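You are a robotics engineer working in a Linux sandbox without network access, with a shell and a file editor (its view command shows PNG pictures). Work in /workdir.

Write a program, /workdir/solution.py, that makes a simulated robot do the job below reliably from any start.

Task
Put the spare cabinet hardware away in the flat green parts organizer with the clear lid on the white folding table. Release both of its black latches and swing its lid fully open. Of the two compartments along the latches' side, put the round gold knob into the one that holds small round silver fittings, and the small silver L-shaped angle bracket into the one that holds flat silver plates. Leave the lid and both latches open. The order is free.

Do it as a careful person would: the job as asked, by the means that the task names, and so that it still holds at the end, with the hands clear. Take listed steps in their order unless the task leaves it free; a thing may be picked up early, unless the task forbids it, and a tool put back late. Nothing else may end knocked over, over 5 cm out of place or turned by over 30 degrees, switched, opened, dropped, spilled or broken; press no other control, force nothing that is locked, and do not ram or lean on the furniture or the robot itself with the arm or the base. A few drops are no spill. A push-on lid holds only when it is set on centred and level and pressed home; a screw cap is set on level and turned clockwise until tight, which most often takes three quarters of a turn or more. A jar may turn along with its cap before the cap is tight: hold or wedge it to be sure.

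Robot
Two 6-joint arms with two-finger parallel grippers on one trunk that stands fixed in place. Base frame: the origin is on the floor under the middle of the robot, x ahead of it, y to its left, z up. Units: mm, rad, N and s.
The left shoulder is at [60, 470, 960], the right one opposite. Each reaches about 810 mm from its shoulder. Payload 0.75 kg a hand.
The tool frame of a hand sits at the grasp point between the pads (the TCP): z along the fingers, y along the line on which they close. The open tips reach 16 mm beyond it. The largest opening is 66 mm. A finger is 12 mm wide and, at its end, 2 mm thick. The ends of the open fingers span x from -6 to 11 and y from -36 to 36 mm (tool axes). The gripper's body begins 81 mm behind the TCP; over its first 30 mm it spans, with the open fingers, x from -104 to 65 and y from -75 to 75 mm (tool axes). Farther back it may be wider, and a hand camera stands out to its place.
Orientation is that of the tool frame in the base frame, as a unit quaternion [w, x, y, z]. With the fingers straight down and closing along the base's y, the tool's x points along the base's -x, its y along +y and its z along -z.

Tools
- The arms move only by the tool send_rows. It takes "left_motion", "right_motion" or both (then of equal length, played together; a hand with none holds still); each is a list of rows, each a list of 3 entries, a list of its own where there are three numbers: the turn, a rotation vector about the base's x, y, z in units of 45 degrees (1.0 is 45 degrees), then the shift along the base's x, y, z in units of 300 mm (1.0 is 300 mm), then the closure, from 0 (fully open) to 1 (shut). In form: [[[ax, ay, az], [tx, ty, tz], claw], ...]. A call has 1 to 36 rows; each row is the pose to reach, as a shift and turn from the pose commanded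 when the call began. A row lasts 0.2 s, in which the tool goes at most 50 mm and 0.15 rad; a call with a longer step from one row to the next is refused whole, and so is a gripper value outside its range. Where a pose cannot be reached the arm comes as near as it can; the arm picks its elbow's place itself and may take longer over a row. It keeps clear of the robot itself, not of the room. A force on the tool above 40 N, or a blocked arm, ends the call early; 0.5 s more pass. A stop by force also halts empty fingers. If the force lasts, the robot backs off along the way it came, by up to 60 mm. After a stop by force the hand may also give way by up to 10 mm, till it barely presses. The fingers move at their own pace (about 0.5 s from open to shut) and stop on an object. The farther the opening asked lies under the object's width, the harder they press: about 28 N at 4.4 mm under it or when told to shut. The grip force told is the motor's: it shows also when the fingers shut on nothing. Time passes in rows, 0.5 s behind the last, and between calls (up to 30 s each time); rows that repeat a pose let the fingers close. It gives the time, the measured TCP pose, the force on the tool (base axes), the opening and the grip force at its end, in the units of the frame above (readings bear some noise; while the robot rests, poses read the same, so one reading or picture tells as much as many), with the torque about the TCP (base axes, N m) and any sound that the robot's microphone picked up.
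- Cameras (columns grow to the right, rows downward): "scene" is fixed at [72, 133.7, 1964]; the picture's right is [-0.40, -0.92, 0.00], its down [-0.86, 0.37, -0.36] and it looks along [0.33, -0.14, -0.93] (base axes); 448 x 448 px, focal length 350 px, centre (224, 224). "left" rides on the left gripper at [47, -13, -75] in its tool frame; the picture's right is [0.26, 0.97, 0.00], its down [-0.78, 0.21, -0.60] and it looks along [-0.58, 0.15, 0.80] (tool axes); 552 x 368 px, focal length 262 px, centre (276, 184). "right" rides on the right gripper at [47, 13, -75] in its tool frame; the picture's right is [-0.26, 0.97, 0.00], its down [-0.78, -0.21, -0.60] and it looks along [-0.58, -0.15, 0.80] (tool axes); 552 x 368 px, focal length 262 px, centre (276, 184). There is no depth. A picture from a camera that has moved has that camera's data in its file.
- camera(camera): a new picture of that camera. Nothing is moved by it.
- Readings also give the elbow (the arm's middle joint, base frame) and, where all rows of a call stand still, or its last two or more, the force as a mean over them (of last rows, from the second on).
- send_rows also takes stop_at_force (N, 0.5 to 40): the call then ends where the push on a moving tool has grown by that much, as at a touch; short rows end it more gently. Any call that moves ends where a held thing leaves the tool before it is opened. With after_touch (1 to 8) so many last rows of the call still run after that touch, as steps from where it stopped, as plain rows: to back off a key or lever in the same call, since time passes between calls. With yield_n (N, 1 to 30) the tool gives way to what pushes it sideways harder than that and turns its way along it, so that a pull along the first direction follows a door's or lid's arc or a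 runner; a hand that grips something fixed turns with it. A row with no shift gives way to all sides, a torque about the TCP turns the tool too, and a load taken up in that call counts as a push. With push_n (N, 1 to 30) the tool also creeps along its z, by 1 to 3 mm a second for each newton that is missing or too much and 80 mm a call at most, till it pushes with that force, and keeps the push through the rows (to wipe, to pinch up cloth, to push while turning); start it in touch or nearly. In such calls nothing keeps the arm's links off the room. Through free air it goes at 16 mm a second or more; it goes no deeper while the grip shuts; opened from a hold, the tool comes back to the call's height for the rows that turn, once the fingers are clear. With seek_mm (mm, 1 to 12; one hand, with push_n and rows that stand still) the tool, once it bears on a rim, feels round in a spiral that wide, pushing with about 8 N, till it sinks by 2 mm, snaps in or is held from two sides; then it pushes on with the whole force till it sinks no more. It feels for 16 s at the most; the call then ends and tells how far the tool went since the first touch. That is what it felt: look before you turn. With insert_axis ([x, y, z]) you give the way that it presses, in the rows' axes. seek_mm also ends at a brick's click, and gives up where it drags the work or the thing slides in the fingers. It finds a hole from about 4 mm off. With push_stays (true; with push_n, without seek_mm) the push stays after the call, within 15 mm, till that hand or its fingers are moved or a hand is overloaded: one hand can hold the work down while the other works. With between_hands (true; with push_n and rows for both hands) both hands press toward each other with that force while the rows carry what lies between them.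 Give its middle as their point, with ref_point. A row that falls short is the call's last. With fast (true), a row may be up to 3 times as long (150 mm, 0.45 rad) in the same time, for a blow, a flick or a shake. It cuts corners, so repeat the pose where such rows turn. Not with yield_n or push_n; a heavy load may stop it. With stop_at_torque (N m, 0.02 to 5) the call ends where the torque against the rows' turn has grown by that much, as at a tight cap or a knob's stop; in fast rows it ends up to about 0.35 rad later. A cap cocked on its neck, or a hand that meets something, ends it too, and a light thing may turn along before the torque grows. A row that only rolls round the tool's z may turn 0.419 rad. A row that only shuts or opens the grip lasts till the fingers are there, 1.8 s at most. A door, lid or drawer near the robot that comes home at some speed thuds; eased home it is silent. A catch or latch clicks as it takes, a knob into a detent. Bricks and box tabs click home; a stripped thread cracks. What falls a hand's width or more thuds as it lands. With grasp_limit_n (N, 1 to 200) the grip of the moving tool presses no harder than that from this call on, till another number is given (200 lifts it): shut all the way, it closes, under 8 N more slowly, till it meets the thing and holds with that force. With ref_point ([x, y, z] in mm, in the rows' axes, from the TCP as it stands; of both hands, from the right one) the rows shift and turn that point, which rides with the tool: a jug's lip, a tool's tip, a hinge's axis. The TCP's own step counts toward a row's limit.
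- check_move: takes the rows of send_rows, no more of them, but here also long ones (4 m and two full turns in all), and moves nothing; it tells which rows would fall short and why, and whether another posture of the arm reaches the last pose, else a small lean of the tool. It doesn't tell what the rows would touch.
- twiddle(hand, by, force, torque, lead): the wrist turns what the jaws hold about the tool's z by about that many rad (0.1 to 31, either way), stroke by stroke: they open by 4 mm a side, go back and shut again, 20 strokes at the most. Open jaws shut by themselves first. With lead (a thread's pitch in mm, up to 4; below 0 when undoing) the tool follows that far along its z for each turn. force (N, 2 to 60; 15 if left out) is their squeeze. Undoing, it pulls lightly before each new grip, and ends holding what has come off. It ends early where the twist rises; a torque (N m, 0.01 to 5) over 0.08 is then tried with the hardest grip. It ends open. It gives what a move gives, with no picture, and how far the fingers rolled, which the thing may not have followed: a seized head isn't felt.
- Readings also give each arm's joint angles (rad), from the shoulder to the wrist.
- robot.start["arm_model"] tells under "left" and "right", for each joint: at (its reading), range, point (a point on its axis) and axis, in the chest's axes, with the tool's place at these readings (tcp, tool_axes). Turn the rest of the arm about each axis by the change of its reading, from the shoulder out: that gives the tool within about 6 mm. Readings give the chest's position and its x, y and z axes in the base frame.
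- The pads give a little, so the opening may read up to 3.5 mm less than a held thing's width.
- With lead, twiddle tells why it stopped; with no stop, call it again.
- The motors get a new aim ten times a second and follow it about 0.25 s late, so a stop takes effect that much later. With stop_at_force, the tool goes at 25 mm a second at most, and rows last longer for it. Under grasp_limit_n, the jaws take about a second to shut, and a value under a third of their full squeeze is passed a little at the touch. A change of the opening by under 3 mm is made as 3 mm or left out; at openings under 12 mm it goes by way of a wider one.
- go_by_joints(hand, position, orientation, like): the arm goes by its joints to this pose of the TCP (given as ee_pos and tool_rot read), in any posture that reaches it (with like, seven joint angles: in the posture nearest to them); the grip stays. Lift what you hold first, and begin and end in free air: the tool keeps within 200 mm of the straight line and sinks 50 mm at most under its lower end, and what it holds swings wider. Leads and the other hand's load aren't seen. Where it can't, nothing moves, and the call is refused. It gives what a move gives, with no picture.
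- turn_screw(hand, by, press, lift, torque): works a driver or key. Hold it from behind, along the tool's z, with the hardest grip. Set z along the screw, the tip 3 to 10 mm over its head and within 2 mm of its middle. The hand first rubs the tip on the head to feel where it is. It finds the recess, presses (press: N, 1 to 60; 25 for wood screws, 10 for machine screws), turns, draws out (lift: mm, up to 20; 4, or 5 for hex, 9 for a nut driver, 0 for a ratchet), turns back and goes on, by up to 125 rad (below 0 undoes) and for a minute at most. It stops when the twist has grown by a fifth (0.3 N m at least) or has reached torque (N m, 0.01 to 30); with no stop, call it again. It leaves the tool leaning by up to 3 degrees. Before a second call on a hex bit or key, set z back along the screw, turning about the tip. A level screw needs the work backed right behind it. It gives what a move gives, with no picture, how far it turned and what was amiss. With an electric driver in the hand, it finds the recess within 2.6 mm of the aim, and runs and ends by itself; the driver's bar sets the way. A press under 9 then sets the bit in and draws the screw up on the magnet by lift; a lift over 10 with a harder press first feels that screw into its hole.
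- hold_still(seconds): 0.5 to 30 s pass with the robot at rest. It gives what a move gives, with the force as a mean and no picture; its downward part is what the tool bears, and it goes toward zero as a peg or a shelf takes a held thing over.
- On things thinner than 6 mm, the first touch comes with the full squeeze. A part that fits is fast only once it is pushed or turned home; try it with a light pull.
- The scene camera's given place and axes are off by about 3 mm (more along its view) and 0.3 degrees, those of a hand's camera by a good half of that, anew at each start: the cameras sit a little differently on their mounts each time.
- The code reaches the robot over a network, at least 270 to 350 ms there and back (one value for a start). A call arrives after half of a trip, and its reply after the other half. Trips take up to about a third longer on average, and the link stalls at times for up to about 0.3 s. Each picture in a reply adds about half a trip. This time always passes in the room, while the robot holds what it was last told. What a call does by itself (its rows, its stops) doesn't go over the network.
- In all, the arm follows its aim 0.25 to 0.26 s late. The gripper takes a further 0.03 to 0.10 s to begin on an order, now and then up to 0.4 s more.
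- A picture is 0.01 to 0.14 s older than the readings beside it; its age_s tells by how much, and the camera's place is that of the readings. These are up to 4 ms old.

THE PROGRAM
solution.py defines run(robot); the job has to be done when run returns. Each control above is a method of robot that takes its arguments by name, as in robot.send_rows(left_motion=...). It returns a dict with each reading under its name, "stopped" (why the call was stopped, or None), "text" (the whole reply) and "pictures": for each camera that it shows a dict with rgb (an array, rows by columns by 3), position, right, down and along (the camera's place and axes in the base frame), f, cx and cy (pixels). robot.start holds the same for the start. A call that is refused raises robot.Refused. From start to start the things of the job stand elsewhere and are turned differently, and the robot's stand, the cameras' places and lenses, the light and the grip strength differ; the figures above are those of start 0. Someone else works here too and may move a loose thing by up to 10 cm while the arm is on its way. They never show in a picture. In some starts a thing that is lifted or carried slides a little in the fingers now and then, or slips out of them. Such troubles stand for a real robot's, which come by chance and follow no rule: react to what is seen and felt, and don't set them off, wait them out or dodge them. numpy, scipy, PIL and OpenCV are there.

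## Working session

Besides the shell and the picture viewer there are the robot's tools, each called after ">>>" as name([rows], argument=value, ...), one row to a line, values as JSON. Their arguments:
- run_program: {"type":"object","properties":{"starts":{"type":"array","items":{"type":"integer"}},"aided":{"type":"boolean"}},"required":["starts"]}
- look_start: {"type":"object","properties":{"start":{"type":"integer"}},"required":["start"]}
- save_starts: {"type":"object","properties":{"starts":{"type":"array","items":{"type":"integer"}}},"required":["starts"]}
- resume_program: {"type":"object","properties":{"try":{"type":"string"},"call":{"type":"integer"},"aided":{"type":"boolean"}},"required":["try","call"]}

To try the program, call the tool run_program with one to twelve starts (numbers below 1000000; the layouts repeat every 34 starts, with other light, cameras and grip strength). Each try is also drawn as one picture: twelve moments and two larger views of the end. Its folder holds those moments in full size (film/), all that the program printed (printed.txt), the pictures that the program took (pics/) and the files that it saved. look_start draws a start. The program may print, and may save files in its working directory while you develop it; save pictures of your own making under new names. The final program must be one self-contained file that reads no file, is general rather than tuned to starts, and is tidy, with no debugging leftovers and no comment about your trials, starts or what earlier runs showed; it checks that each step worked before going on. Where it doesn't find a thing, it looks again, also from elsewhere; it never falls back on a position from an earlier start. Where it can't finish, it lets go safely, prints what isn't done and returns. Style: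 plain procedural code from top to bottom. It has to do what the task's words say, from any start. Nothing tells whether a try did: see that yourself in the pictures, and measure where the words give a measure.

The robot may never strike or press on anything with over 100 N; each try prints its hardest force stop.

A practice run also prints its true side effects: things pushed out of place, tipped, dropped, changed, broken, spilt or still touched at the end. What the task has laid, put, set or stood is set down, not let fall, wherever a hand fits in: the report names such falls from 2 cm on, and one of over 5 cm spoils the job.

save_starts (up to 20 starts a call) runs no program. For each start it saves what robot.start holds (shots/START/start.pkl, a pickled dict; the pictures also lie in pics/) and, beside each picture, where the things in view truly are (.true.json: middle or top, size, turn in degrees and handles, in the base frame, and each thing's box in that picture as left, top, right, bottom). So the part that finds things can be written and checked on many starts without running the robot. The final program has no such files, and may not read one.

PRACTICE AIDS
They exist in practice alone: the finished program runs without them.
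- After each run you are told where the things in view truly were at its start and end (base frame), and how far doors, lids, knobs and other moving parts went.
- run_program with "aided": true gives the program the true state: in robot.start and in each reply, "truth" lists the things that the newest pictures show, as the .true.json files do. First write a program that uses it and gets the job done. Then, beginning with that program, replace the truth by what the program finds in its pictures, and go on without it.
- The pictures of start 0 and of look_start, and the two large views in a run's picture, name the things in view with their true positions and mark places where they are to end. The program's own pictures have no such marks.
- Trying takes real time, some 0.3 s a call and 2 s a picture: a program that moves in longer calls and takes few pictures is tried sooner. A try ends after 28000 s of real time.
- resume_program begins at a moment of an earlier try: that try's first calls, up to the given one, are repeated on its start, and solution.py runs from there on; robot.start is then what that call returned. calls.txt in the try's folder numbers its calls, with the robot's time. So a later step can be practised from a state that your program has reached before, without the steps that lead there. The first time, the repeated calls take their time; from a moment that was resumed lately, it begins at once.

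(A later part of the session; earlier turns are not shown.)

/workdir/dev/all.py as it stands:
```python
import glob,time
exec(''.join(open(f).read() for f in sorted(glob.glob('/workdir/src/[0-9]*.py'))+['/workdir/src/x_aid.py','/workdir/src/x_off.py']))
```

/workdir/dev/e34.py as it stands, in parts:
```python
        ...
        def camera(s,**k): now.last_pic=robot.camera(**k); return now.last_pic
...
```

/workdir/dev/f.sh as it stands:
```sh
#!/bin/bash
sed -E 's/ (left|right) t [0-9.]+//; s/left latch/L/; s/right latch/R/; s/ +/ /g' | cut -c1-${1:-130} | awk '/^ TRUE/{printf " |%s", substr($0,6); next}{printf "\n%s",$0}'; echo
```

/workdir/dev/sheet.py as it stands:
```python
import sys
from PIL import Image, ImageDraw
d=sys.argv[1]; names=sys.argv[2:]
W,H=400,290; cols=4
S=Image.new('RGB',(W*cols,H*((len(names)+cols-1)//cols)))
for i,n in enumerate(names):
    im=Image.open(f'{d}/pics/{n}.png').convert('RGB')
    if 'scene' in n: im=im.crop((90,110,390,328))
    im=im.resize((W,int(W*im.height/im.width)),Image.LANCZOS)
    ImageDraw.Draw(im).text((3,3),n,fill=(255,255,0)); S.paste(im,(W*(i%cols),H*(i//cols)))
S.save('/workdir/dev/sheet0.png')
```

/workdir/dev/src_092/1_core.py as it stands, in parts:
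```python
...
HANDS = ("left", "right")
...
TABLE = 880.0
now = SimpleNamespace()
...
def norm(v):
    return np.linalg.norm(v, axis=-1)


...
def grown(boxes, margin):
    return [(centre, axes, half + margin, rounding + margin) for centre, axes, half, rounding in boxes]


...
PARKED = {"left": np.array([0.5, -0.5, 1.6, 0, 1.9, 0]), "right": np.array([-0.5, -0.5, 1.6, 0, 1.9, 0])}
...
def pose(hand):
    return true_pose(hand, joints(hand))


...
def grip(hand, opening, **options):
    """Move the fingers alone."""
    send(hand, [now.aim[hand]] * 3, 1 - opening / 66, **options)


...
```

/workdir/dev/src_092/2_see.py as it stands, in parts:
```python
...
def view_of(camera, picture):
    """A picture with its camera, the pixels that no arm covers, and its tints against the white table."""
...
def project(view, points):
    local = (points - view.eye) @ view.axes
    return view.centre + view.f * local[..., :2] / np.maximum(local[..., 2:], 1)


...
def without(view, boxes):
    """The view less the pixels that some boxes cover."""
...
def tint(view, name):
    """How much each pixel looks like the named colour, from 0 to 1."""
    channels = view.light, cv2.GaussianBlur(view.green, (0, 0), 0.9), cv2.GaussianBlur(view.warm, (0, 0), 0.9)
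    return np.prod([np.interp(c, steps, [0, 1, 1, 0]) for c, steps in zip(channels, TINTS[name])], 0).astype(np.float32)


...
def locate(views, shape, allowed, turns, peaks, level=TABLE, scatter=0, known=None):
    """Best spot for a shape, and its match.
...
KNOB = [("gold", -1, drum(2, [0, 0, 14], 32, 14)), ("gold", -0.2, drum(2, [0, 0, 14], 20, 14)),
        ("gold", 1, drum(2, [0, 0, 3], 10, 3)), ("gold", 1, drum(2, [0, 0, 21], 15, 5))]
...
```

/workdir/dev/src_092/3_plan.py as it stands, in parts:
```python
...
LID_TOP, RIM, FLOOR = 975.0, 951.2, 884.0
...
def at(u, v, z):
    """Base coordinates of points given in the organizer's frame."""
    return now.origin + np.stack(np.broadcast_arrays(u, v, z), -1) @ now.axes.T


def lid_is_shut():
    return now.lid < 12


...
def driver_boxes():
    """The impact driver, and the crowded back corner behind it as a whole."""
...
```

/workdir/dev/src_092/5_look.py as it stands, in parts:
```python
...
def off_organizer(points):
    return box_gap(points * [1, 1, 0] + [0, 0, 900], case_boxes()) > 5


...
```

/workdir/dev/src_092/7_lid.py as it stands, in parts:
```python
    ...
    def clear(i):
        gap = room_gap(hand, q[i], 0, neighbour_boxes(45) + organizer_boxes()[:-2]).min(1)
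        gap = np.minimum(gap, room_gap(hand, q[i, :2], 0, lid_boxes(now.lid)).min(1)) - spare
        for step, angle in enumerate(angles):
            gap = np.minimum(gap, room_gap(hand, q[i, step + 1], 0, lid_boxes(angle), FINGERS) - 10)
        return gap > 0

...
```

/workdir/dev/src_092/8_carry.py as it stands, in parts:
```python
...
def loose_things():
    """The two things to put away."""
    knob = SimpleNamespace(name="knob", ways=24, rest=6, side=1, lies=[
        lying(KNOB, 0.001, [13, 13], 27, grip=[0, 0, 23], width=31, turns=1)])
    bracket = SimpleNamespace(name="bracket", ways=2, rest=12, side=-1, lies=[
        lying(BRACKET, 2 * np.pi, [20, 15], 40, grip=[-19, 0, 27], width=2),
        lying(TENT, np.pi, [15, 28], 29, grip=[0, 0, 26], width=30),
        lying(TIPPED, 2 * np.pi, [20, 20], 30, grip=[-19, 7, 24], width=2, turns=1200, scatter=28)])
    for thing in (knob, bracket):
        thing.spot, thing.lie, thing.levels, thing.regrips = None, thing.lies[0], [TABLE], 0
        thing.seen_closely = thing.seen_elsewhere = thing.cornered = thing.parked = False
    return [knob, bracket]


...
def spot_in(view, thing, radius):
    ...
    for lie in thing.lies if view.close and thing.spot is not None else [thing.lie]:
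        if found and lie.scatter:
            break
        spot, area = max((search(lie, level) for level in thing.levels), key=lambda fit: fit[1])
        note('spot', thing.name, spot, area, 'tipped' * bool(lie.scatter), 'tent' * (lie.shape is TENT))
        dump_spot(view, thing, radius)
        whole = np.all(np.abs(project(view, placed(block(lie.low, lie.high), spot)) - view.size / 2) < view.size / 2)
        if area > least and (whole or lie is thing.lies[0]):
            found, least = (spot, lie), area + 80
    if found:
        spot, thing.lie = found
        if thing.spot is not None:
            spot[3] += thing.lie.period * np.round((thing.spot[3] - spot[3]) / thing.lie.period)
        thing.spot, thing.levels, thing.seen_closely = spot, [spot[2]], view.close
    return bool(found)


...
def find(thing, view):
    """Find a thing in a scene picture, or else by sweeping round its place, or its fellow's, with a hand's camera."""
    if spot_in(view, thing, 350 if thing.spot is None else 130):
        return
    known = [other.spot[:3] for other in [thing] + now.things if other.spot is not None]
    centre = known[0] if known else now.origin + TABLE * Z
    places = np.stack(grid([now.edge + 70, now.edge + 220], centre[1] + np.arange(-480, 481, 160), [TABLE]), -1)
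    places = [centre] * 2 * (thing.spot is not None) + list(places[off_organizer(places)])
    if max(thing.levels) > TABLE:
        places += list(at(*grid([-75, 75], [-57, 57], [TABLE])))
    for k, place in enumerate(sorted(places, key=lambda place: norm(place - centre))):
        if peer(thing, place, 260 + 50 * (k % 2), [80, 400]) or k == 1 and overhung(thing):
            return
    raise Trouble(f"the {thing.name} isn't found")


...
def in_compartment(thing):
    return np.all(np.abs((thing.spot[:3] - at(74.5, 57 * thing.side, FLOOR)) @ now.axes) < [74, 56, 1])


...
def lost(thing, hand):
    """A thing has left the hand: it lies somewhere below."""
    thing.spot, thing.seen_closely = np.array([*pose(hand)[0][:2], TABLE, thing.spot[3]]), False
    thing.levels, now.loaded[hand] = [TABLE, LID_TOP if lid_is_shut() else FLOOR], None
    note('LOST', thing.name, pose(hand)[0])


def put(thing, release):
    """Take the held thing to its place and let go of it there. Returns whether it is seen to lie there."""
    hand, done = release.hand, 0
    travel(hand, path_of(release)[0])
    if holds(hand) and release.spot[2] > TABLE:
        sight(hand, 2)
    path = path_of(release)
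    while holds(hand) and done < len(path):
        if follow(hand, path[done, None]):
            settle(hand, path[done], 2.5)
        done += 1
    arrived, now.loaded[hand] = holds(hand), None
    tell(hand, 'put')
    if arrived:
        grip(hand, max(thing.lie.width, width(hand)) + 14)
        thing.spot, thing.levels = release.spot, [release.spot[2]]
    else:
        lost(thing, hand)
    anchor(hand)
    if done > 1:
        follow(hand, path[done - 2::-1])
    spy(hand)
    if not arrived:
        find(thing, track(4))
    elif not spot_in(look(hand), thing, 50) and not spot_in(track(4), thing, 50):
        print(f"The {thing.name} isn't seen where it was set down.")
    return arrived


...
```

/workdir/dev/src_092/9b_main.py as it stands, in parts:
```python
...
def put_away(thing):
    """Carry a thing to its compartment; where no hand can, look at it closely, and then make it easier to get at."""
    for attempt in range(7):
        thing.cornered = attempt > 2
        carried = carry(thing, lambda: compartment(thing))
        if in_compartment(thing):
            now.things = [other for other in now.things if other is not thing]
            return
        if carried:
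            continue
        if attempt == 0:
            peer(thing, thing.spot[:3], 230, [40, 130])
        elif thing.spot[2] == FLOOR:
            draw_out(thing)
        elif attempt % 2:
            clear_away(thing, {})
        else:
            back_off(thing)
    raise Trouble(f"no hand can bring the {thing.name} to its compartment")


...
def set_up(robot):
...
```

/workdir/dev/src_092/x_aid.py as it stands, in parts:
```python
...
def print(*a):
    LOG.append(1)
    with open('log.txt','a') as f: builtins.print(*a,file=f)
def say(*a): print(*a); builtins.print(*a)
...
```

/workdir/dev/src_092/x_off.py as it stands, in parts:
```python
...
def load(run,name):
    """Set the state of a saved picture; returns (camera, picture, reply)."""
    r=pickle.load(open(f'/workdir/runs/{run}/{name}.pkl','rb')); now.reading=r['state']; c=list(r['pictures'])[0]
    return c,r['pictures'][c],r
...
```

View /workdir/dev/sheet0.png

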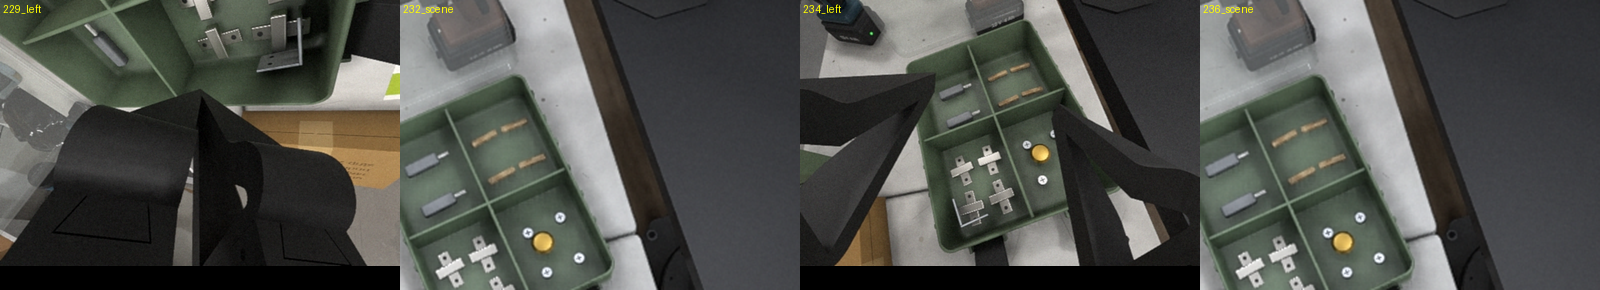

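```bash
cd /workdir; cat runs/092_start5103/log.txt | dev/f.sh 170 | grep -n -B22 -A22 "Setback" | head -90
```

```text
7- above 0.73 [ 0. -0. -0.1 -0.2]
8- spot knob [446.3 19.6 880. -0.1] 51.57 
9- sight right [0.94] [-0.2 0.1 0.1 0.5 -0.1 -0.4 -0.2 -0.5 -0.4 0. 0.1 -0. ]
10- spot knob [ 200. -720. 880. 0.] -1000000.00 
11- spot knob [ 200. -720. 880. 0.] -1000000.00 
12- spot knob [ 200. -720. 880. 0.] -1000000.00 
13- spot knob [ 200. -720. 880. 0.] -1000000.00 
14- spot knob [ 200. -720. 880. 0.] -1000000.00 
15- spot knob [ 200. -720. 880. 0.] -1000000.00 
16- sight left [0.88] [-0.4 -0.6 -0.5 -0. -1.5 -1.7 -0.9 -0.5 0.1 0.1 0.1 -0.5]
17- spot knob [ 200. -720. 880. 0.] -1000000.00 
18- spot knob [449.9 5.9 880. -0.2] 100.08 
19- spot knob [ 200. -720. 880. 0.] -1000000.00 
20- spot knob [ 200. -720. 880. 0.] -1000000.00 
21- spot knob [ 200. -720. 880. 0.] -1000000.00 
22- spot knob [447.4 4.8 880. -0.3] 19.44 
23- spot knob [ 200. -720. 880. 0.] -1000000.00 
24- spot knob [ 200. -720. 880. 0.] -1000000.00 
25- spot knob [ 200. -720. 880. 0.] -1000000.00 
26- spot knob [ 200. -720. 880. 0.] -1000000.00 
27- spot knob [ 200. -720. 880. 0.] -1000000.00 
28- spot knob [552.6 93.7 880. 0. ] 0.00 
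29:Setback: the knob isn't found.
30-Traceback (most recent call last):
31- File "solution.py", line 2325, in run
32- step()
33- ~~~~^^
34- File "solution.py", line 2264, in do_job
35- make_room()
36- ~~~~~~~~~^^
37- File "solution.py", line 2164, in make_room
38- find(thing, view)
39- ~~~~^^^^^^^^^^^^^
40- File "solution.py", line 1587, in find
41- raise Trouble(f"the {thing.name} isn't found")
42-<run_path>.Trouble: the knob isn't found
43-
44- above 0.73 [-0.1 -0. 0.1 -0.2]
45- silver 0.37 0.03
46- above 0.74 [-0. 0. 0.1 -0.3]
47- spot knob [445.3 20. 880. -0.1] 57.41 
48- spot knob [ 200. -720. 880. 0.] -1000000.00 
49- spot knob [442.3 13.5 880. 0.5] 582.62 
50- spot bracket [337.4 3.9 880. 2.9] 176.78 
51- best pose 117.74 [ 3.9 31.9 0. ] 50.00
```

```bash
cd /workdir; cat runs/092_start5126/log.txt | dev/f.sh 220 | grep -n -i -B5 -A4 "stop" | head -70
```

```text
(no output)
```

```bash
cd /workdir; cat runs/092_start5103/log.txt | dev/f.sh 170 | head -8; grep -n "stop" runs/092_start5126/log.txt runs/092_start5126/calls.txt | cut -c1-250 | head; ls runs/092_start5103/pics | grep png | head -30 | tr '\n' ' '; cat runs/092_start5126/log.txt | dev/f.sh 200 | head -120
```

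```text
 above 0.33 [-1.6 -0.4 0.2 -0.2]
 above 0.74 [-0.4 -0.3 0.6 -0.2]
 organizer 42262.37 [0.33, 0.74]
 above 0.74 [ 0.1 -0. -0.1 -0.2]
 silver 0.36 0.04
 above 0.73 [ 0. -0. -0.1 -0.2]
 spot knob [446.3 19.6 880. -0.1] 51.57 
000_left.png 000_right.png 000_scene.png 001_scene.png 005_scene.png 006_scene.png 008_right.png 011_right.png 013_right.png 016_right.png 020_left.png 022_left.png 026_right.png 030_left.png 034_right.png 038_right.png 042_left.png 049_scene.png 050_scene.png 052_right.png 055_scene.png 057_right.png 059_right.png 062_right.png 065_right.png 086_right.png 087_right.png 090_scene.png 093_left.png 096_left.png 
 above 0.39 [-0.8 0.8 0.1 -0.7]
 above 0.91 [ 0.1 0.2 -0. -1.4]
 organizer 37312.44 [0.39, 0.91]
 above 0.90 [ 0.1 0. -0. -1.1]
 silver 0.39 0.02
 above 0.92 [-0. -0. 0. -1.3]
 spot knob [365.9 254.3 880. 0.1] 398.79 
 spot bracket [289.1 236.6 880. 0.6] 538.28 
 best pose 157.34 [-73. 7.5 0. ] -56.00
 delivery knob 200
 above 0.91 [ 0. 0. -0. -1.3]
 sight left [0.96] [-0.2 -0.5 -0.3 -0.9 -0.4 1.5 -0.1 0.6 0. 0. -0.1 0.2]
 sight right [0.92] [-0. -0.7 -0.4 0.1 -0.4 0.5 -0.3 -0.1 0.4 0.1 0. 0.1]
 better place knob 24.49 [481. 558. 880.] [12.4 12.4 12.4 12.4 12.4 12.4 12.4 12.4]
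 carry knob left 14.51 0.00 [481. 558. 880. 2.9]
 spot knob [365.4 250.6 880. -0.3] 522.35 
 spot knob [365.3 249.3 880. -0.4] 497.64 
at thing tip [-179.5 174.7 887.1] F [-0.7, -0.1, 4.6] w 56.0 
gripped tip [-180.3 175.4 886.5] F [-3.4, 2.4, 3.2] w 27.2 
put tip [-279.1 484.6 887.8] F [15.9, 4.2, 0.8] w 26.8  | L 0 R 0 lid -0 moved [0. 0.] 0.0
 spot knob [482.9 560.3 880. 2.9] 556.88 
 delivery knob 12.70
 delivery bracket inf
 above 0.92 [-0. 0. -0.1 -1.3]
 better place bracket 72.52 [418. 288. 880.] [200. 200. 200. 200. 32.1 35.6 200. 28.8]
 carry bracket left 30.94 0.00 [418. 288. 880. 5.5]
 spot bracket [292.9 231.5 880. 6.9] 676.09 
 spot bracket [292.2 237.8 880. 5.5] 429.61 tent
 spot bracket [291.7 230.4 880. 0.6] 585.61 
 spot bracket [296. 239.7 880. 5.4] 428.58 tent
at thing tip [-229.7 95. 892.6] F [1.2, -0.4, 7.2] w 26.8 
gripped tip [-230.4 95.3 890.8] F [-0.5, 2.6, 4.8] w 1.4 
put tip [-178.7 239.4 892.6] F [1.2, -0.7, 7.8] w 1.4  | L 0 R 0 lid -0 moved [0. 0.] 0.0
 spot bracket [417.6 291.4 880. -0.8] 742.78 
 spot bracket [425.2 289. 880. 4. ] 485.26 tent
 delivery bracket 25.39
 slide left [-73. 7.2 0. ] -55.96
 leg [-32.6 3.2 -54.5]
drag tip [-75.9 -91.3 979.4] F [5.2, -14.7, 13.4] w 0.0 
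dragged tip [-138.7 -48.8 979.7] F [6.3, -17.7, 14.6] w 0.0 
 above 0.88 [-0.3 1.6 2.8 -1.1] | L 0 R 0 lid -0 moved [-50.3 24.7] -10.5
 slide left [-19.6 -21.9 0. ] -44.90
 leg [-10.9 -12.2 -54.5]
drag tip [124.4 -88.1 979.7] F [13.9, 15.4, 15.8] w 0.0 
dragged tip [ 63.9 -145.6 979.5] F [13.7, 13.0, 17.8] w 0.0 
 above 0.85 [-1.1 0.1 1.5 -0.7] | L 0 R 0 lid -0 moved [-88.5 1.6] -25.5
 slide left [11. 9.6 0. ] -30.01
 leg [ 9.2 8. -54.5]
drag tip [-121.1 91.9 976.6] F [5.6, -3.8, 19.8] w 0.0 
dragged tip [-60.6 143.3 976.6] F [-20.5, 13.4, 14.4] w 0.0 
 above 0.92 [ 0.8 -0.5 1.4 -1.3] | L 0 R 0 lid -0 moved [-47.7 9.6] -39.5
 slide left [-18.1 -18.7 0. ] -15.97
 leg [-18.1 -18.7 -34.8]
drag tip [123.2 -59.1 980. ] F [10.7, 13.4, 16.7] w 0.0 
dragged tip [ 85. -107.9 979.1] F [12.6, 9.4, 16.3] w 0.0 
 above 0.84 [-1. 0.4 1.9 -1.2] | L 0 R 0 lid -0 moved [-86.2 2.6] -49.4
 slide left [ 5.2 11.2 0. ] -5.92
 leg [ 5.2 11.2 -12.9]
drag tip [-101.3 88.2 978. ] F [6.6, -6.3, 16.8] w 0.0 
dragged tip [-84.6 108.4 977.6] F [-18.7, 13.0, 13.0] w 0.0 
 above 0.88 [-0. -0.3 0.5 -1.3] | L 0 R 0 lid -0 moved [-72.4 3.8] -54.5
 slide left [-2.3 -0. 0. ] -1.15
 spread 1 right 9.57 16.52
 sight right [0.85] [ 0.3 0.8 0.4 -1. -0.5 -0.1 -0.1 0.1 -0.6 0.7 -0.8 -0.4]
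set 7.1 tip [128.4 64.8 979.2] F [-14.2, -20.7, -7.2] w 13.0 
pressed 6.2 tip [126.3 65.9 978.6] F [6.3, 10.5, 20.4] w 12.0 
open 5.6 tip [125.9 67. 979.3] F [8.8, 16.5, 19.5] w 23.2 
open 5.1 tip [128.8 65.1 979.4] F [11.7, 22.6, 23.7] w 33.2 
open 5.3 tip [135.7 63.9 980.2] F [11.0, 23.7, 22.7] w 43.6  | L 0 R 0 lid -0 moved [-61.3 -6.9] -57.4
lever 11.2 tip [139.8 63.9 983.2] F [-10.0, -9.5, 10.9] w 48.0 
leave 11.2 tip [139.8 63.9 983.2] F [-10.0, -9.5, 10.9] w 48.0 
shut 15.8 tip [164.2 63.1 981.8] F [14.9, 23.8, 4.3] w 0.0  | L 0 R 0 lid -0 moved [-56.5 -11.5] -58.6
 sight right [0.81, 0.61, 0.6] [ 0.6 0.1 -0.1 0. -0.9 -0.3 -0.1 0.4 -0.1 0.4 -2.3 -1.6]
 sight right [0.73, 0.49, 0.51] [ 0.1 -0.3 -0.1 -0.4 0.2 -0.2 -0.1 0. 0.3 0.3 -0.1 -0. ]
 angles 1 [0.21, 0.4, 0.73]
 latch 1 0.00
 spread 1 right 27.75 35.61
 sight right [0.82] [-0. -0.1 -0. 0. 0.1 -0. 0. 0. 0.1 -0.2 -0.1 0.1]
set 7.0 tip [129. 67.3 982. ] F [7.9, 18.2, 8.0] w 12.6 
pressed 5.0 tip [128.7 67.6 981.1] F [0.3, 11.1, 22.0] w 11.8 
lean 8.3 tip [129.2 67.5 982. ] F [-8.5, -10.6, 13.2] w 13.0 
lean 7.2 tip [128.5 68. 981.2] F [0.1, 11.8, 29.4] w 11.2 
open 6.6 tip [128.5 69.4 982. ] F [9.6, 22.7, 24.4] w 21.2 
open 6.7 tip [134.7 68.2 983.2] F [10.9, 22.5, 25.9] w 32.4 
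open 5.6 tip [141.5 66.9 983.4] F [10.3, 22.8, 23.9] w 49.2  | L 0 R 0 lid -0 moved [-45.6 -18.9] -59.7
leave 5.6 tip [141.5 66.9 983.4] F [10.3, 22.8, 23.9] w 49.2 
shut 10.9 tip [170.9 57.6 989. ] F [9.5, 19.4, 2.7] w 0.0  | L 0 R 0 lid -0 moved [-41.7 -23.7] -61.5
 sight right [0.79, 0.68, 0.68] [ 0.5 0. -0.2 0.3 -0.5 -0.4 -0.1 0.4 0.1 0.3 -2.1 -1.1]
 sight right [0.91, 0.72, 0.72] [ 0. 0.1 0.1 -0.1 0.1 -0.1 -0. -0. -0. 0.1 0. -0. ]
 angles 1 [0.25, 0.35, 0.82]
 latch 1 0.00
 spread 1 right 70.26 40.51
 sight right [0.84] [ 0. -0.1 -0. -0.1 0.3 -0.2 -0.1 -0.1 0.2 0.4 0.3 0.1]
set 7.0 tip [130. 67.8 983.4] F [-10.7, -16.6, -1.6] w 12.6 
pressed 5.0 tip [128.1 72.3 983.2] F [0.2, 10.6, 26.0] w 11.6 
open 4.3 tip [128.7 73.6 983.4] F [6.5, 17.7, 26.8] w 22.4 
open 3.9 tip [130.9 73. 983.8] F [10.1, 24.2, 26.4] w 31.6 
open 3.9 tip [138.9 71. 984.1] F [10.3, 23.4, 26.2] w 49.2  | L 0 R 17 lid -0 moved [-35.2 -24. ] -60.8
leave 3.9 tip [138.9 71. 984.1] F [10.3, 23.4, 26.2] w 49.2 
shut 10.1 tip [168.6 62.8 986.9] F [9.1, 17.9, 1.4] w 0.0  | L 0 R 17 lid -0 moved [-30.9 -30. ] -62.0
 sight right [0.56, 0.62, 0.57] [ 0.1 0.1 0. 0.2 -0.2 0.1 -0. 0.1 -0.1 0.1 -0.6 -0. ]
 sight right [0.66, 0.68, 0.59] [-0.1 -0.1 -0.1 -0.1 0. 0.1 0. -0. 0. -0. 0.2 0.3]
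 angles 1 [0.55, 0.64, 0.62, 0.58, 0.64, 0.65, 0.69, 0.81, 0.37, 0.35]
 latch 1 25.00
 above 0.82 [-0.7 -0.9 -0.7 -1.2]
 spot knob [476.1 560.8 880. 2.4] 462.36 
 spot bracket [418.2 293.8 880. 5.5] 774.61 
 best pose 121.94 [-73. 7.5 0. ] -56.00
 delivery knob 12.37
 delivery bracket 23.13
 slide left [-51. -20.7 0. ] 6.56
 leg [-51. -20.7 14.3]
drag tip [-99.6 -0.6 976.4] F [12.5, -14.7, 14.0] w 0.0 
dragged tip [-147.8 -34.5 976. ] F [10.2, -17.5, 15.5] w 0.0 
 above 0.84 [-0.5 -0.2 -0.5 -1.2] | L 0 R 17 lid -0 moved [-75.5 1.7] -56.2
 slide left [-2.3 2.9 0. ] 0.44
 spread 1 right 8.08 16.52
 sight right [0.71] [ 0.1 0.1 0.1 0. 0.1 -0.1 -0.1 0.1 -0.1 0.3 -0.3 0. ]
in tip [164.8 64.6 984.1] F [-2.4, 0.4, 19.9] w 0.0 
```

```bash
cd /workdir; python dev/sheet.py runs/092_start5103 006_scene 008_right 011_right 013_right 016_right 020_left 022_left 026_right 030_left 034_right 038_right 052_right; grep -n -i "stop\|force" runs/092_start5126/log.txt | head -5; grep -n "def plan_view" -A32 src/*.py | cut -d- -f3- | head -60
```

```text
    """Joint angles from which the hand's camera sees a point above its open fingers, or between them."""
    place, axes = mount(hand)
    ray = axes @ unit([0, 0.25 if between else -0.36, 1])
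    R = attitudes(80, 10, 18)
    gaze = apply(R, ray)
    q = solve(hand, target - distance * gaze - apply(R, place), R)
    cost = np.degrees(np.arccos(np.clip(gaze @ toward, -1, 1))) ** 2 / 40 + 12 * norm(q - joints(hand)) + strain(q)
    if extra is not None:
        cost = cost + extra(R)
    cost[np.isnan(cost)] = np.inf
    line = target - np.linspace(45, distance, 12)[:, None] * gaze[:, None]
    k = first_that(cost, lambda i: (room_gap(hand, q[i], 66, all_boxes()) > 28)
                   & (arm_gap(hand, q[i], 66, other_arm(hand)) > 40) & (box_gap(line[i], all_boxes()).min(1) > 8))
    return None if k is None else q[k]


def park(hand):
    """Take the arm out of the scene camera's way."""
    if norm(joints(hand) - PARKED[hand]) > 0.15:
        travel(hand, PARKED[hand])


def shift_organizer(x, y, yaw):
    now.origin, now.axes = now.origin + [x, y, 0], turn(Z, yaw) @ now.axes


def organizer_motions(pivot):
    return np.array([[0, 0, 0, *X], [0, 0, 0, *Y], [*Z, *np.cross(Z, pivot - now.origin)]])


def fit_from_above(view, doubt):
    """Edge support, origin and axes of the organizer in a scene picture; its pose is known to `doubt` mm."""
```

View /workdir/dev/sheet0.png

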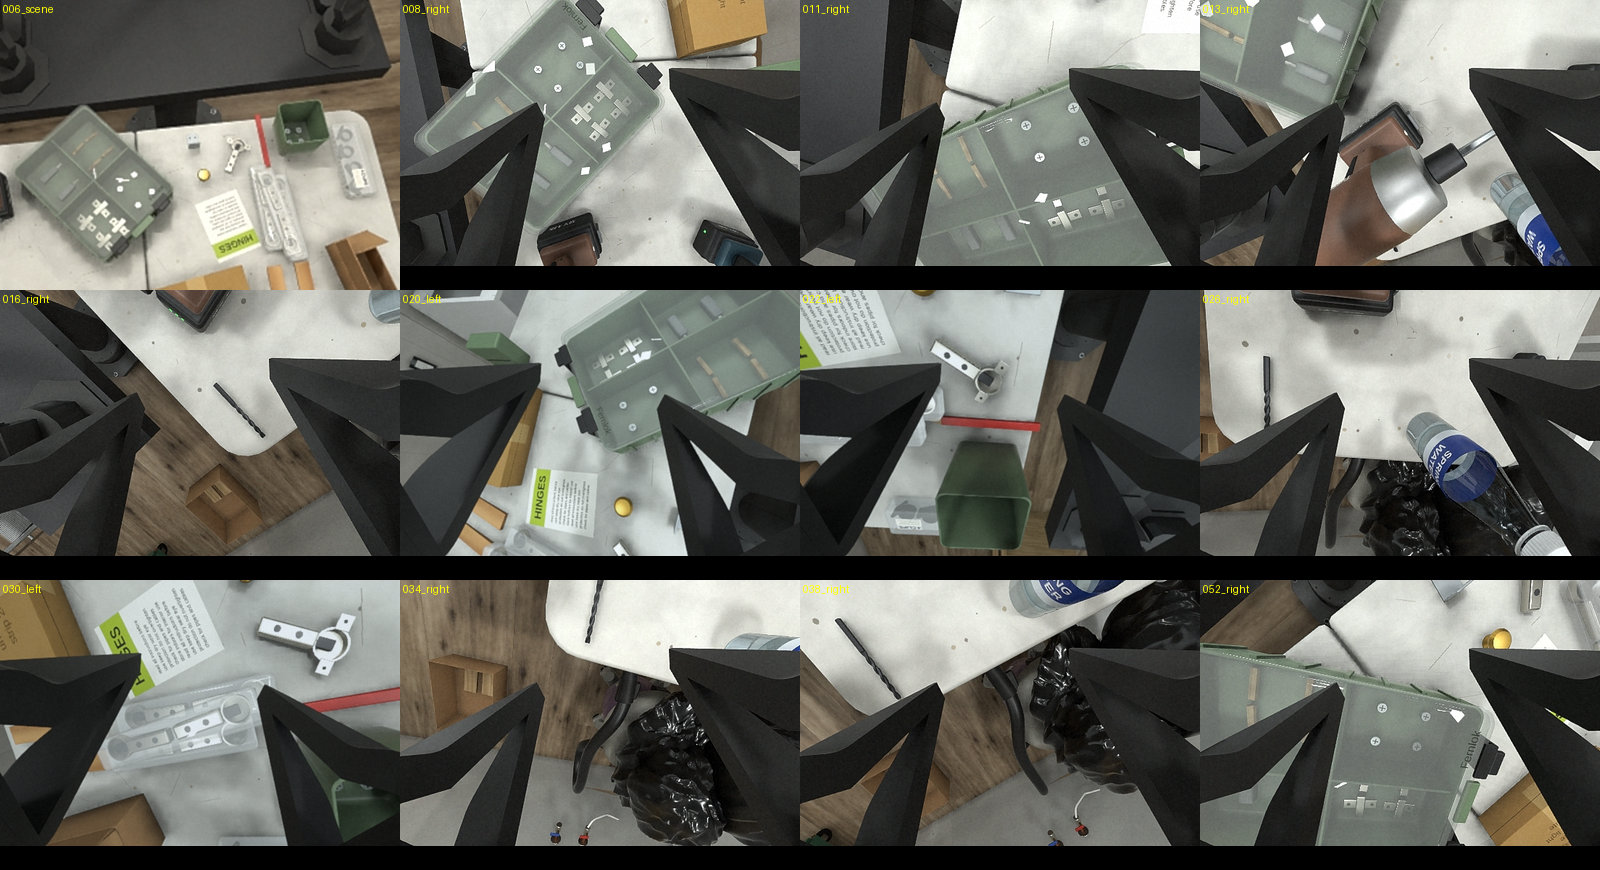

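```bash
cd /workdir; grep -n "def dump_spot" -A10 src/x_aid.py; ls runs/092_start5103/*.pkl | tr '\n' ' '; grep -n "^def locate" -B62 -A48 src/2_see.py | cut -d- -f2- | cut -c1-125
```

```text
62:def dump_spot(view,thing,radius):
63-    if 'truth' not in now.robot.start or thing.name!='bracket' or getattr(now,'dumped',None) is view: return
64-    now.dumped=view
65-    x=truth(now.last_pic,'angle bracket')
66-    pickle.dump(dict(view={k:(v.astype('float16') if getattr(v,'size',0)>999 else v) for k,v in vars(view).items()},origin=now.origin,axes=now.axes,edge=now.edge,spot=thing.spot,levels=thing.levels,radius=radius,true=x),open('spot%03d.pkl'%len(LOG),'wb'))
67-
68-def dev_trace():
69-    import traceback; print(traceback.format_exc()[-700:])
runs/092_start5103/latch119.pkl runs/092_start5103/latch128.pkl runs/092_start5103/latch137.pkl runs/092_start5103/latch153.pkl runs/092_start5103/latch162.pkl runs/092_start5103/latch248.pkl runs/092_start5103/latch257.pkl runs/092_start5103/latch261.pkl runs/092_start5103/latch270.pkl runs/092_start5103/place039.pkl runs/092_start5103/place051.pkl runs/092_start5103/place169.pkl runs/092_start5103/spot036.pkl runs/092_start5103/spot054.pkl runs/092_start5103/spot057.pkl runs/092_start5103/spot059.pkl runs/092_start5103/spot065.pkl runs/092_start5103/spot166.pkl runs/092_start5103/spot218.pkl runs/092_start5103/spot229.pkl runs/092_start5103/spot232.pkl runs/092_start5103/spot234.pkl runs/092_start5103/spot241.pkl runs/092_start5103/start.pkl         near, far = ends.min(0).max(-1), ends.max(0).min(-1)
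        depths.append(np.where((near < far) & (far > 0), near, np.inf))
    return np.stack(depths, -1)


def without(view, boxes):
    """The view less the pixels that some boxes cover."""
    pixels, clear = coarse_pixels(view), view.clear
    for shape in boxes:
        free = np.isinf(ray_depths(view, pixels.reshape(-1, 2), [shape])).reshape(pixels.shape[:2])
        clear = clear * cv2.resize(free.astype(np.float32), view.size.tolist())
    return SimpleNamespace(**{**vars(view), "clear": clear})


# ---------------------------------------------------------------- finding things by colour and shape

# For light, green and warm: the tint rises from nothing to full, stays, and falls off again.
TINTS = {
    "case": [(-1.1, -0.8, -0.3, -0.15), (0.008, 0.025, 0.09, 0.14), (-0.14, -0.08, 0.06, 0.12)],
    "cup": [(-9, -8, -0.5, -0.3), (0.05, 0.1, 0.3, 0.4), (-0.25, -0.15, 0.15, 0.25)],
    "brown": [(-1.6, -1.2, -0.2, 0), (-0.16, -0.12, -0.035, -0.015), (0.1, 0.2, 0.5, 0.6)],
    "black": [(-9, -8, -0.8, -0.55), (-0.15, -0.08, 0.05, 0.1), (-0.3, -0.2, 0.1, 0.2)],
    "gold": [(-9, -8, 8, 9), (0.05, 0.1, 0.3, 0.4), (0.15, 0.4, 8, 9)],
    "steel": [(-1.2, -0.8, 8, 9), (-0.06, -0.03, 0.015, 0.03), (-0.3, -0.2, -0.06, -0.025)],
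    "white": [(-0.45, -0.3, 8, 9), (-0.04, -0.025, 0.02, 0.03), (-0.07, -0.04, 0.08, 0.14)]}


def tint(view, name):
    """How much each pixel looks like the named colour, from 0 to 1."""
    channels = view.light, cv2.GaussianBlur(view.green, (0, 0), 0.9), cv2.GaussianBlur(view.warm, (0, 0), 0.9)
    return np.prod([np.interp(c, steps, [0, 1, 1, 0]) for c, steps in zip(channels, TINTS[name])], 0).astype(np.float32)


def block(low, high):
    return np.stack(grid(*zip(low, high)), -1).astype(float)


def drum(axis, middle, radius, half):
    """Corner points of a cylinder along a coordinate axis (0, 1 or 2)."""
    angle, end = grid(np.arange(12) * np.pi / 6, [-half, half])
    return np.roll(np.stack([end, radius * np.cos(angle), radius * np.sin(angle)], -1), axis, -1) + middle


def placed(points, spot):
    """Points of a thing that stands at spot (x, y, z, yaw)."""
    return points @ turn(Z, spot[3]).T + spot[:3]


def match(view, layers, shape, spot):
    """Area in square mm that speaks for the shape at the spot, less the area that speaks against it."""
    parts = [project(view, placed(points, spot)) for _, _, points in shape]
    low = np.maximum(np.floor(np.concatenate(parts).min(0)), 0).astype(int)
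    high = np.minimum(np.ceil(np.concatenate(parts).max(0)) + 1, view.size).astype(int)
    if np.any(high <= low):
        return 0.0
    labels = np.zeros((high - low)[::-1], np.uint8)
    for k, pixels in enumerate(parts):
        cv2.fillConvexPoly(labels, cv2.convexHull(np.int32(8 * (pixels - low))), k + 1, shift=3)
    total = np.take_along_axis(layers[:, low[1]:high[1], low[0]:high[0]], labels[None], 0).sum()
    return total * (norm(placed(shape[-1][2], spot).mean(0) - view.eye) / view.f) ** 2


148:def locate(views, shape, allowed, turns, peaks, level=TABLE, scatter=0, known=None):
    """Best spot for a shape, and its match.

    A shape lists convex parts (tint, weight, corners), painted in this order. The first one
    is a halo in which the thing's main tint counts against it. The search starts
    at the tint's peaks, scattered round them for a thin shape. A known spot is turned round on good evidence only.
    """
    name, extent = shape[0][0], np.ptp(shape[0][2][:, :2], axis=0).min()
    spots, fields = [] if known is None else [[*known[:2], level, known[3]]], []
    starts = np.random.default_rng(0).uniform(-scatter, scatter, (turns, 2))
    for view in views:
        tints = {part[0]: tint(view, part[0]) for part in shape}
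        layers = [weight * (tints[part] - (0.35 if weight > 0 else 0)) for part, weight, _ in shape]
        fields.append(np.stack([0 * view.clear] + layers) * view.clear)
        x, y = np.meshgrid(np.arange(200, 780, 4.0), np.arange(-720, 720, 4.0))
        points = np.stack([x, y, 0 * x + level + shape[-1][2][:, 2].mean()], -1)
        seen = sample(tints[name], project(view, points)) * in_sight(view, points) * allowed(points)
        heat = cv2.GaussianBlur(seen, (0, 0), extent / 24) - 0.7 * cv2.GaussianBlur(seen, (0, 0), extent / 8)
        for _ in range(peaks):
            here = points.reshape(-1, 3)[heat.argmax()]
            spots += [[*(here[:2] + starts[k]), level, 2 * np.pi * k / turns] for k in range(turns)]
            heat[norm(points - here) < extent / 2] = -1

    def value(spot):
        if not allowed(spot[:3]):
            return -1e6
        turned = known is not None and norm(spot[:2] - known[:2]) < 15 and np.cos(spot[3] - known[3]) < -0.5
        return sum(match(view, layers, shape, spot) for view, layers in zip(views, fields)) - 60 * turned

    found = [(value(spot), spot) for spot in np.array(spots)]
    for keep, scale in ((48, 1), (16, 0.5), (8, 0.25), (4, 0.1), (2, 0.04)):
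        found = sorted(found, key=lambda pair: -pair[0])[:keep]
        steps = scale * np.diag([extent / 7, extent / 7, 0, 0.3])[[0, 1, 3]]
        for step in np.tile(np.vstack([steps, -steps]), (3, 1)):
            found = [max(pair, (value(pair[1] + step), pair[1] + step), key=lambda pair: pair[0]) for pair in found]
    return max(found, key=lambda pair: pair[0])[::-1]


ORGANIZER = [("case", -0.7, block([-185, -145, 0], [185, 145, 95])),
             ("case", 1, block([-158, -118, 0], [158, 118, 95]))]
DRIVER = [("brown", -0.3, block([-75, -50, 185], [75, 50, 197])), ("black", 0.5, block([-50, -37, 0], [60, 37, 40])),
          ("brown", 0.5, block([-42, -30, 45], [52, 30, 56])), ("brown", 0, block([-25, -17, 56], [30, 17, 165])),
          ("black", 1, drum(0, [-56, 0, 191], 29, 8)), ("brown", -1, drum(0, [50, 0, 191], 28, 14)),
          ("brown", 1, drum(0, [-6, 0, 191], 31, 41))]
CUP = [("cup", -0.5, block([-70, -70, 0], [70, 70, 110])),
       ("cup", 1, np.concatenate([block([-42, -42, 0], [42, 42, 0]), block([-52, -52, 110], [52, 52, 110])]))]
KNOB = [("gold", -1, drum(2, [0, 0, 14], 32, 14)), ("gold", -0.2, drum(2, [0, 0, 14], 20, 14)),
        ("gold", 1, drum(2, [0, 0, 3], 10, 3)), ("gold", 1, drum(2, [0, 0, 21], 15, 5))]
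BRACKET = [("steel", -0.7, block([-32, -27, 0], [32, 27, 40])), ("steel", 1, block([-20, -15, 0], [20, 15, 2])),
```

```bash
cd /workdir; grep -n "^def view_of" -A32 src/2_see.py | cut -d- -f2- | cut -c1-125; cat > dev/t_k.py <<'E'
import os; os.environ['OMP_NUM_THREADS']='1'
exec(open('/workdir/dev/all.py').read())
import pickle, json
from PIL import Image
st=pickle.load(open('runs/092_start5103/start.pkl','rb'))
print([ (t['name'],t.get('centre')) for t in st['truth'] if 'knob' in t['name'] or 'organ' in t['name']][:4])
for n,c in (('006_scene','scene'),('020_left','left'),('052_right','right')):
    im=np.array(Image.open(f'runs/092_start5103/pics/{n}.png').convert('RGB')).astype(float)
    r,g,b=im[...,0],im[...,1],im[...,2]
    y=(np.minimum(r,g)-b)*(r>150)
    y=cv2.GaussianBlur(y,(0,0),2); y*= (r-g>8)
    j,i=np.unravel_index(y.argmax(),y.shape); print(n,im.shape,i,j,im[j-1:j+2,i-1:i+2].mean((0,1)))
E
python dev/t_k.py
```

```text
21:def view_of(camera, picture):
    """A picture with its camera, the pixels that no arm covers, and its tints against the white table."""
    arms = {hand: body(hand, joints(hand), width(hand)) for hand in HANDS}
    if camera == "scene":
        eye, axes = np.array(picture["position"]), camera_axes(picture)
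    else:
        (p, R), (place, axes) = pose(camera), mount(camera)
        eye, axes = p + R @ place, R @ axes
        arms[camera] = arms[camera][0][:FINGERS], arms[camera][1][:FINGERS] - 8
    logs = np.log(picture["rgb"].astype(np.float32) + 20)
    view = SimpleNamespace(eye=eye, axes=axes, f=picture["f"], size=np.array(logs.shape[1::-1]),
                           centre=np.array([picture["cx"], picture["cy"]]) - 0.5, close=camera != "scene")
    pixels = coarse_pixels(view)
    centres, radii = (np.concatenate(part) for part in zip(*arms.values()))
    along = rays(view, pixels) @ (centres - eye).T
    clear = ~np.any((norm(centres - eye) ** 2 - along ** 2 < (radii + 10) ** 2) & (along > 0), -1)
    view.clear = cv2.resize(clear.astype(np.float32), view.size.tolist())
    on_table = clear & np.all(np.abs(on_level(view, pixels, TABLE)[..., :2] - [480, 0]) < [200, 500], -1)
    colours = sample(logs, pixels[on_table if on_table.sum() > 200 else clear])
    level, unclipped = np.percentile(colours.mean(-1), 85), colours[colours.max(-1) < np.log(270)]
    white = np.median(unclipped[unclipped.mean(-1) >= min(level - 0.17, np.percentile(unclipped.mean(-1), 95))], 0)
    logs -= white - white.mean() + level
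    logs[picture["rgb"].min(-1) > 249] = 0
    view.light, view.warm = logs.mean(-1), logs[..., 0] - logs[..., 2]
    view.green = logs[..., 1] - (logs[..., 0] + logs[..., 2]) / 2
    return view


def look(camera):
    return view_of(camera, now.robot.camera(camera=camera)["pictures"][camera])


def project(view, points):
[('organizer left latch', [600.0, -196.0, 957.0]), ('organizer right latch', [518.0, -96.0, 957.0]), ('organizer lid', [437.0, -246.0, 970.0]), ('brass cabinet knob', [444.0, 15.0, 893.0])]
006_scene (448, 448, 3) 244 241 [252.2 234.4 138.4]
020_left (368, 552, 3) 308 303 [227.6 206.8 108.9]
052_right (368, 552, 3) 415 83 [253.9 228.9 119.3]
```

```bash
cd /workdir; grep -n "^def survey" -A48 src/5_look.py | cut -d- -f2- | cut -c1-125; grep -n "^def driver_boxes" -A14 src/*.py | cut -d- -f3-; python - <<'E'
import pickle
d=pickle.load(open('/workdir/runs/092_start5103/place039.pkl','rb'))
print(type(d), list(d.keys()) if isinstance(d,dict) else len(d))
n=d.get('now',d) if isinstance(d,dict) else d
for k in ('driver','cup','edge','origin'):
    try: print(k, n[k] if isinstance(n,dict) else getattr(n,k))
    except Exception as e: print(k,e)
st=pickle.load(open('/workdir/runs/092_start5103/start.pkl','rb'))
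print([(t['name'],t.get('centre'),t.get('yaw',t.get('turn'))) for t in st['truth']])
E
```

```text
158:def survey(view, beside):
    """Find the table's near edge and the tall things on it."""
    x, y = np.meshgrid(np.arange(150, 450, 2.0), np.arange(-400, 400, 5.0))
    points = np.stack([x, y, 0 * x + TABLE], -1)
    seen = in_sight(view, points)
    white = (sample(tint(view, "white"), project(view, points)) * seen).sum(0) / (seen.sum(0) + 1)
    now.edge = x[0, np.argmax(white > 0.5 * np.median(white[-40:]))]
    spot, area = locate([view], DRIVER, off_organizer, 12, 3)
    now.driver = spot if area > 1000 else None
    spot, area = locate([view, beside], CUP, off_organizer, 3, 3)
    now.cup = spot if area > 2500 else None
src/3_plan.py:66:def driver_boxes():
    """The impact driver, and the crowded back corner behind it as a whole."""
    if now.driver is None:
        return []
    frame = frame_of(now.driver)
    return [box(*frame, [-67, -32, 1038], [92, 32, 1103], 24), box(*frame, [92, -6, 1064], [144, 6, 1078]),
            box(*frame, [-54, -40, TABLE], [64, 40, 940]), box(*frame, [-32, -21, 925], [36, 21, 1060], 12),
            box(frame[0], np.eye(3), [126, -400, TABLE], [500, -140, 1135], 20)]


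def cup_boxes():
    """The parts cup, the crowded back corner behind it and the pile of packs beside that."""
    if now.cup is None:
        return []
    frame = frame_of(now.cup)
<class 'dict'> ['state', 'view', 'thing', 'final']
driver 'driver'
cup 'cup'
edge 'edge'
origin 'origin'
[('organizer left latch', [600.0, -196.0, 957.0], None), ('organizer right latch', [518.0, -96.0, 957.0], None), ('organizer lid', [437.0, -246.0, 970.0], None), ('brass cabinet knob', [444.0, 15.0, 893.0], -28.0), ("organizer's front right compartment", None, 131.0), ('angle bracket', [345.0, 3.0, 900.0], -180.0), ("organizer's front left compartment", None, 131.0), ('impact driver', [430.0, -500.0, 1018.0], 10.0), ('impact driver chuck', [509.0, -486.0, 1071.0], None), ('impact driver battery', [435.0, -499.0, 908.0], 10.0), ('door damper', [390.0, -364.0, 891.0], 131.0), ('plinth clip pack', [450.0, 390.0, 896.0], 0.0), ('impact driver battery release catch', [494.0, -489.0, 908.0], None), ('green parts cup', [370.0, 260.0, 935.0], -90.0), ('fluted dowel', [330.0, -291.0, 889.0], 134.0), ('door damper', [439.0, -324.0, 891.0], 133.0)]
```

```bash
cd /workdir; python - <<'E'
import pickle
exec(open('/workdir/dev/all.py').read())
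d=pickle.load(open('/workdir/runs/092_start5103/place039.pkl','rb'))
s=d['state']
for k in ('driver','cup','edge','origin'): print(k, s[k] if isinstance(s,dict) else getattr(s,k))
E
grep -h "^ edge\|edge " runs/092*/log.txt | head -3
```

```text
driver [ 427.6 -506.9  880.     0.2]
cup [360.8 259.  880.   -0. ]
edge 298.0
origin [ 439.6 -249.3    0. ]
```

```bash
cd /workdir; cat > dev/t_k.py <<'E'
import os; os.environ['OMP_NUM_THREADS']='1'
exec(open('/workdir/dev/all.py').read())
import pickle, json
from PIL import Image
st=pickle.load(open('runs/092_start5103/start.pkl','rb'))
s=pickle.load(open('/workdir/runs/092_start5103/place039.pkl','rb'))['state']
set_up(SimpleNamespace(start=st))
for k in ('driver','cup','edge','origin','axes'): setattr(now,k,s[k])
now.reading=dict(st)
for h in HANDS: now.reading[h+'_joint angles']=list(PARKED[h][:2])+[0]+list(PARKED[h][2:])
pic=dict(st['pictures']['scene']); pic['rgb']=np.array(Image.open('runs/092_start5103/pics/006_scene.png').convert('RGB'))
v=view_of('scene',pic)
px=project(v,np.array([444,15,900.])); print(px)
i,j=px.astype(int)
np.set_printoptions(linewidth=200,precision=2,suppress=True)
print(v.clear[j-6:j+7,i-6:i+7].min(), without(v,grown(driver_boxes(),30)).clear[j-6:j+7,i-6:i+7].min())
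print(tint(v,'gold')[j-8:j+9,i-8:i+9]); print(v.green[j,i-8:i+9]); print(v.warm[j,i-8:i+9])
print(locate([v],KNOB,lambda p: off_organizer(p)&(norm(p[...,:2]-now.origin[:2])<350),1,8))
E
python dev/t_k.py
```

```text
[242.6 241.8]
1.0 1.0
[[0.   0.   0.   0.   0.   0.   0.   0.   0.   0.   0.   0.   0.   0.   0.   0.   0.  ]
 [0.   0.   0.   0.   0.   0.   0.   0.   0.   0.   0.   0.   0.   0.   0.   0.   0.  ]
 [0.   0.   0.   0.   0.   0.   0.   0.   0.   0.   0.   0.   0.   0.   0.   0.   0.  ]
 [0.   0.   0.   0.   0.   0.   0.   0.   0.   0.   0.   0.   0.   0.   0.   0.   0.  ]
 [0.   0.   0.   0.   0.   0.   0.   0.   0.09 0.17 0.11 0.   0.   0.   0.   0.   0.  ]
 [0.   0.   0.   0.   0.   0.   0.   0.07 0.34 0.59 0.72 0.48 0.02 0.   0.   0.   0.  ]
 [0.   0.   0.   0.   0.   0.   0.   0.05 0.37 0.74 1.   1.   0.53 0.   0.   0.   0.  ]
 [0.   0.   0.   0.   0.   0.   0.   0.03 0.39 0.82 1.   1.   1.   0.04 0.   0.   0.  ]
 [0.   0.   0.   0.   0.   0.   0.   0.06 0.43 0.88 1.   1.   1.   0.11 0.   0.   0.  ]
 [0.   0.   0.   0.   0.   0.   0.01 0.18 0.52 0.93 1.   1.   1.   0.05 0.   0.   0.  ]
 [0.   0.   0.   0.   0.   0.02 0.2  0.4  0.66 1.   1.   1.   0.75 0.   0.   0.   0.  ]
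 [0.   0.   0.   0.   0.   0.   0.32 0.65 0.86 1.   1.   0.93 0.06 0.   0.   0.   0.  ]
 [0.   0.   0.   0.   0.   0.   0.06 0.5  0.79 0.89 0.53 0.03 0.   0.   0.   0.   0.  ]
 [0.   0.   0.   0.   0.   0.   0.   0.   0.02 0.01 0.   0.   0.   0.   0.   0.   0.  ]
 [0.   0.   0.   0.   0.   0.   0.   0.   0.   0.   0.   0.   0.   0.   0.   0.   0.  ]
 [0.   0.   0.   0.   0.   0.   0.   0.   0.   0.   0.   0.   0.   0.   0.   0.   0.  ]
 [0.   0.   0.   0.   0.   0.   0.   0.   0.   0.   0.   0.   0.   0.   0.   0.   0.  ]]
[ 0.    0.   -0.    0.01  0.05  0.04  0.06  0.08  0.14  0.18  0.2   0.17  0.13  0.06  0.01  0.    0.  ]
[-0.01 -0.01 -0.01  0.02  0.17  0.11  0.08  0.14  0.25  0.36  0.5   0.55  0.52  0.28  0.04 -0.01 -0.  ]
(array([446.29,  19.63, 880.  ,  -0.15]), np.float64(51.56508159030745))
```

```bash
cd /workdir; python - <<'E'
p='src/8_carry.py'; s=open(p).read()
def rep(a,b):
    global s
    assert s.count(a)==1,(a,s.count(a)); s=s.replace(a,b)
rep('''        thing.spot, thing.lie, thing.levels, thing.regrips = None, thing.lies[0], [TABLE], 0
''','''        thing.spot, thing.hint, thing.lie, thing.levels = None, None, thing.lies[0], [TABLE]
        thing.regrips = thing.fall = 0
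''')
rep('''            found, least = (spot, lie), area + 80
''','''            found, least = (spot, lie), area + 80
        elif area > 0:
            thing.hint = spot
''')
rep('''    """Find a thing in a scene picture, or else by sweeping round its place, or its fellow's, with a hand's camera."""
''','''    """Find a thing in a scene picture, or else by sweeping round its likeliest place with a hand's camera."""
''')
rep('''    known = [other.spot[:3] for other in [thing] + now.things if other.spot is not None]
''','''    known = [spot[:3] for spot in [thing.spot, thing.hint] + [other.spot for other in now.things] if spot is not None]
''')
rep('''    places = [centre] * 2 * (thing.spot is not None) + list(places[off_organizer(places)])
''','''    places = [centre] * 2 * bool(known) + list(places[off_organizer(places)])
''')
rep('''    thing.levels, now.loaded[hand] = [TABLE, LID_TOP if lid_is_shut() else FLOOR], None
''','''    thing.levels, now.loaded[hand] = [TABLE, LID_TOP if lid_is_shut() else FLOOR], None
    thing.fall = max(thing.fall, pose(hand)[0][2] - thing.lie.grip[2] - FLOOR - thing.rest)
''')
rep('''        thing.spot, thing.levels = release.spot, [release.spot[2]]
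    else:
''','''        thing.spot, thing.levels, thing.fall = release.spot, [release.spot[2]], 0
    else:
        say(f"The {thing.name} has slipped from the fingers.")
''')
open(p,'w').write(s)
p='src/9b_main.py'; s=open(p).read()
rep('''    """Carry a thing to its compartment; where no hand can, look at it closely, and then make it easier to get at."""
''','''    """Carry a thing to its compartment; where no hand can, look at it closely, and then make it easier to get at.

    A thing that has fallen in from some height isn't set down, so it is taken up again if a hand gets at it.
    """
''')
rep('''        if in_compartment(thing):
            now.things = [other for other in now.things if other is not thing]
            return
''','''        if in_compartment(thing) and (thing.fall < 45 or attempt == 6):
            if thing.fall >= 45:
                say(f"Not done: the {thing.name} fell into its compartment and couldn't be set down anew.")
            now.things = [other for other in now.things if other is not thing]
            return
''')
open(p,'w').write(s)
E
./mk e22; grep -n "say(\|print(" src/[0-9]*.py; grep -n "def say" -A4 src/*.py
```

```text
src/8_carry.py:276:        say(f"The {thing.name} has slipped from the fingers.")
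src/8_carry.py:285:        print(f"The {thing.name} isn't seen where it was set down.")
src/9b_main.py:34:                say(f"Not done: the {thing.name} fell into its compartment and couldn't be set down anew.")
src/9b_main.py:164:            say(f"Setback: {trouble}.")
src/9b_main.py:170:        say(f"Not done: {what}.")
src/x_aid.py:27:def say(*a): print(*a); builtins.print(*a)
src/x_aid.py-28-def begin(robot):
src/x_aid.py-29-    now.robot, now.reading = robot, robot.start
src/x_aid.py-30-    now.offset={h:np.zeros(3) for h in HANDS}; now.bias={h:np.zeros(6) for h in HANDS}
src/x_aid.py-31-    now.aim={h:joints(h) for h in HANDS}; now.claw={h:0. for h in HANDS}; now.adrift={h:False for h in HANDS}; now.edge=260; now.loaded={h:False for h in HANDS}; now.calibrated={h:False for h in HANDS}; now.latch={-1:0.,1:0.}; now.lid=0.; now.cup=now.driver=None
```

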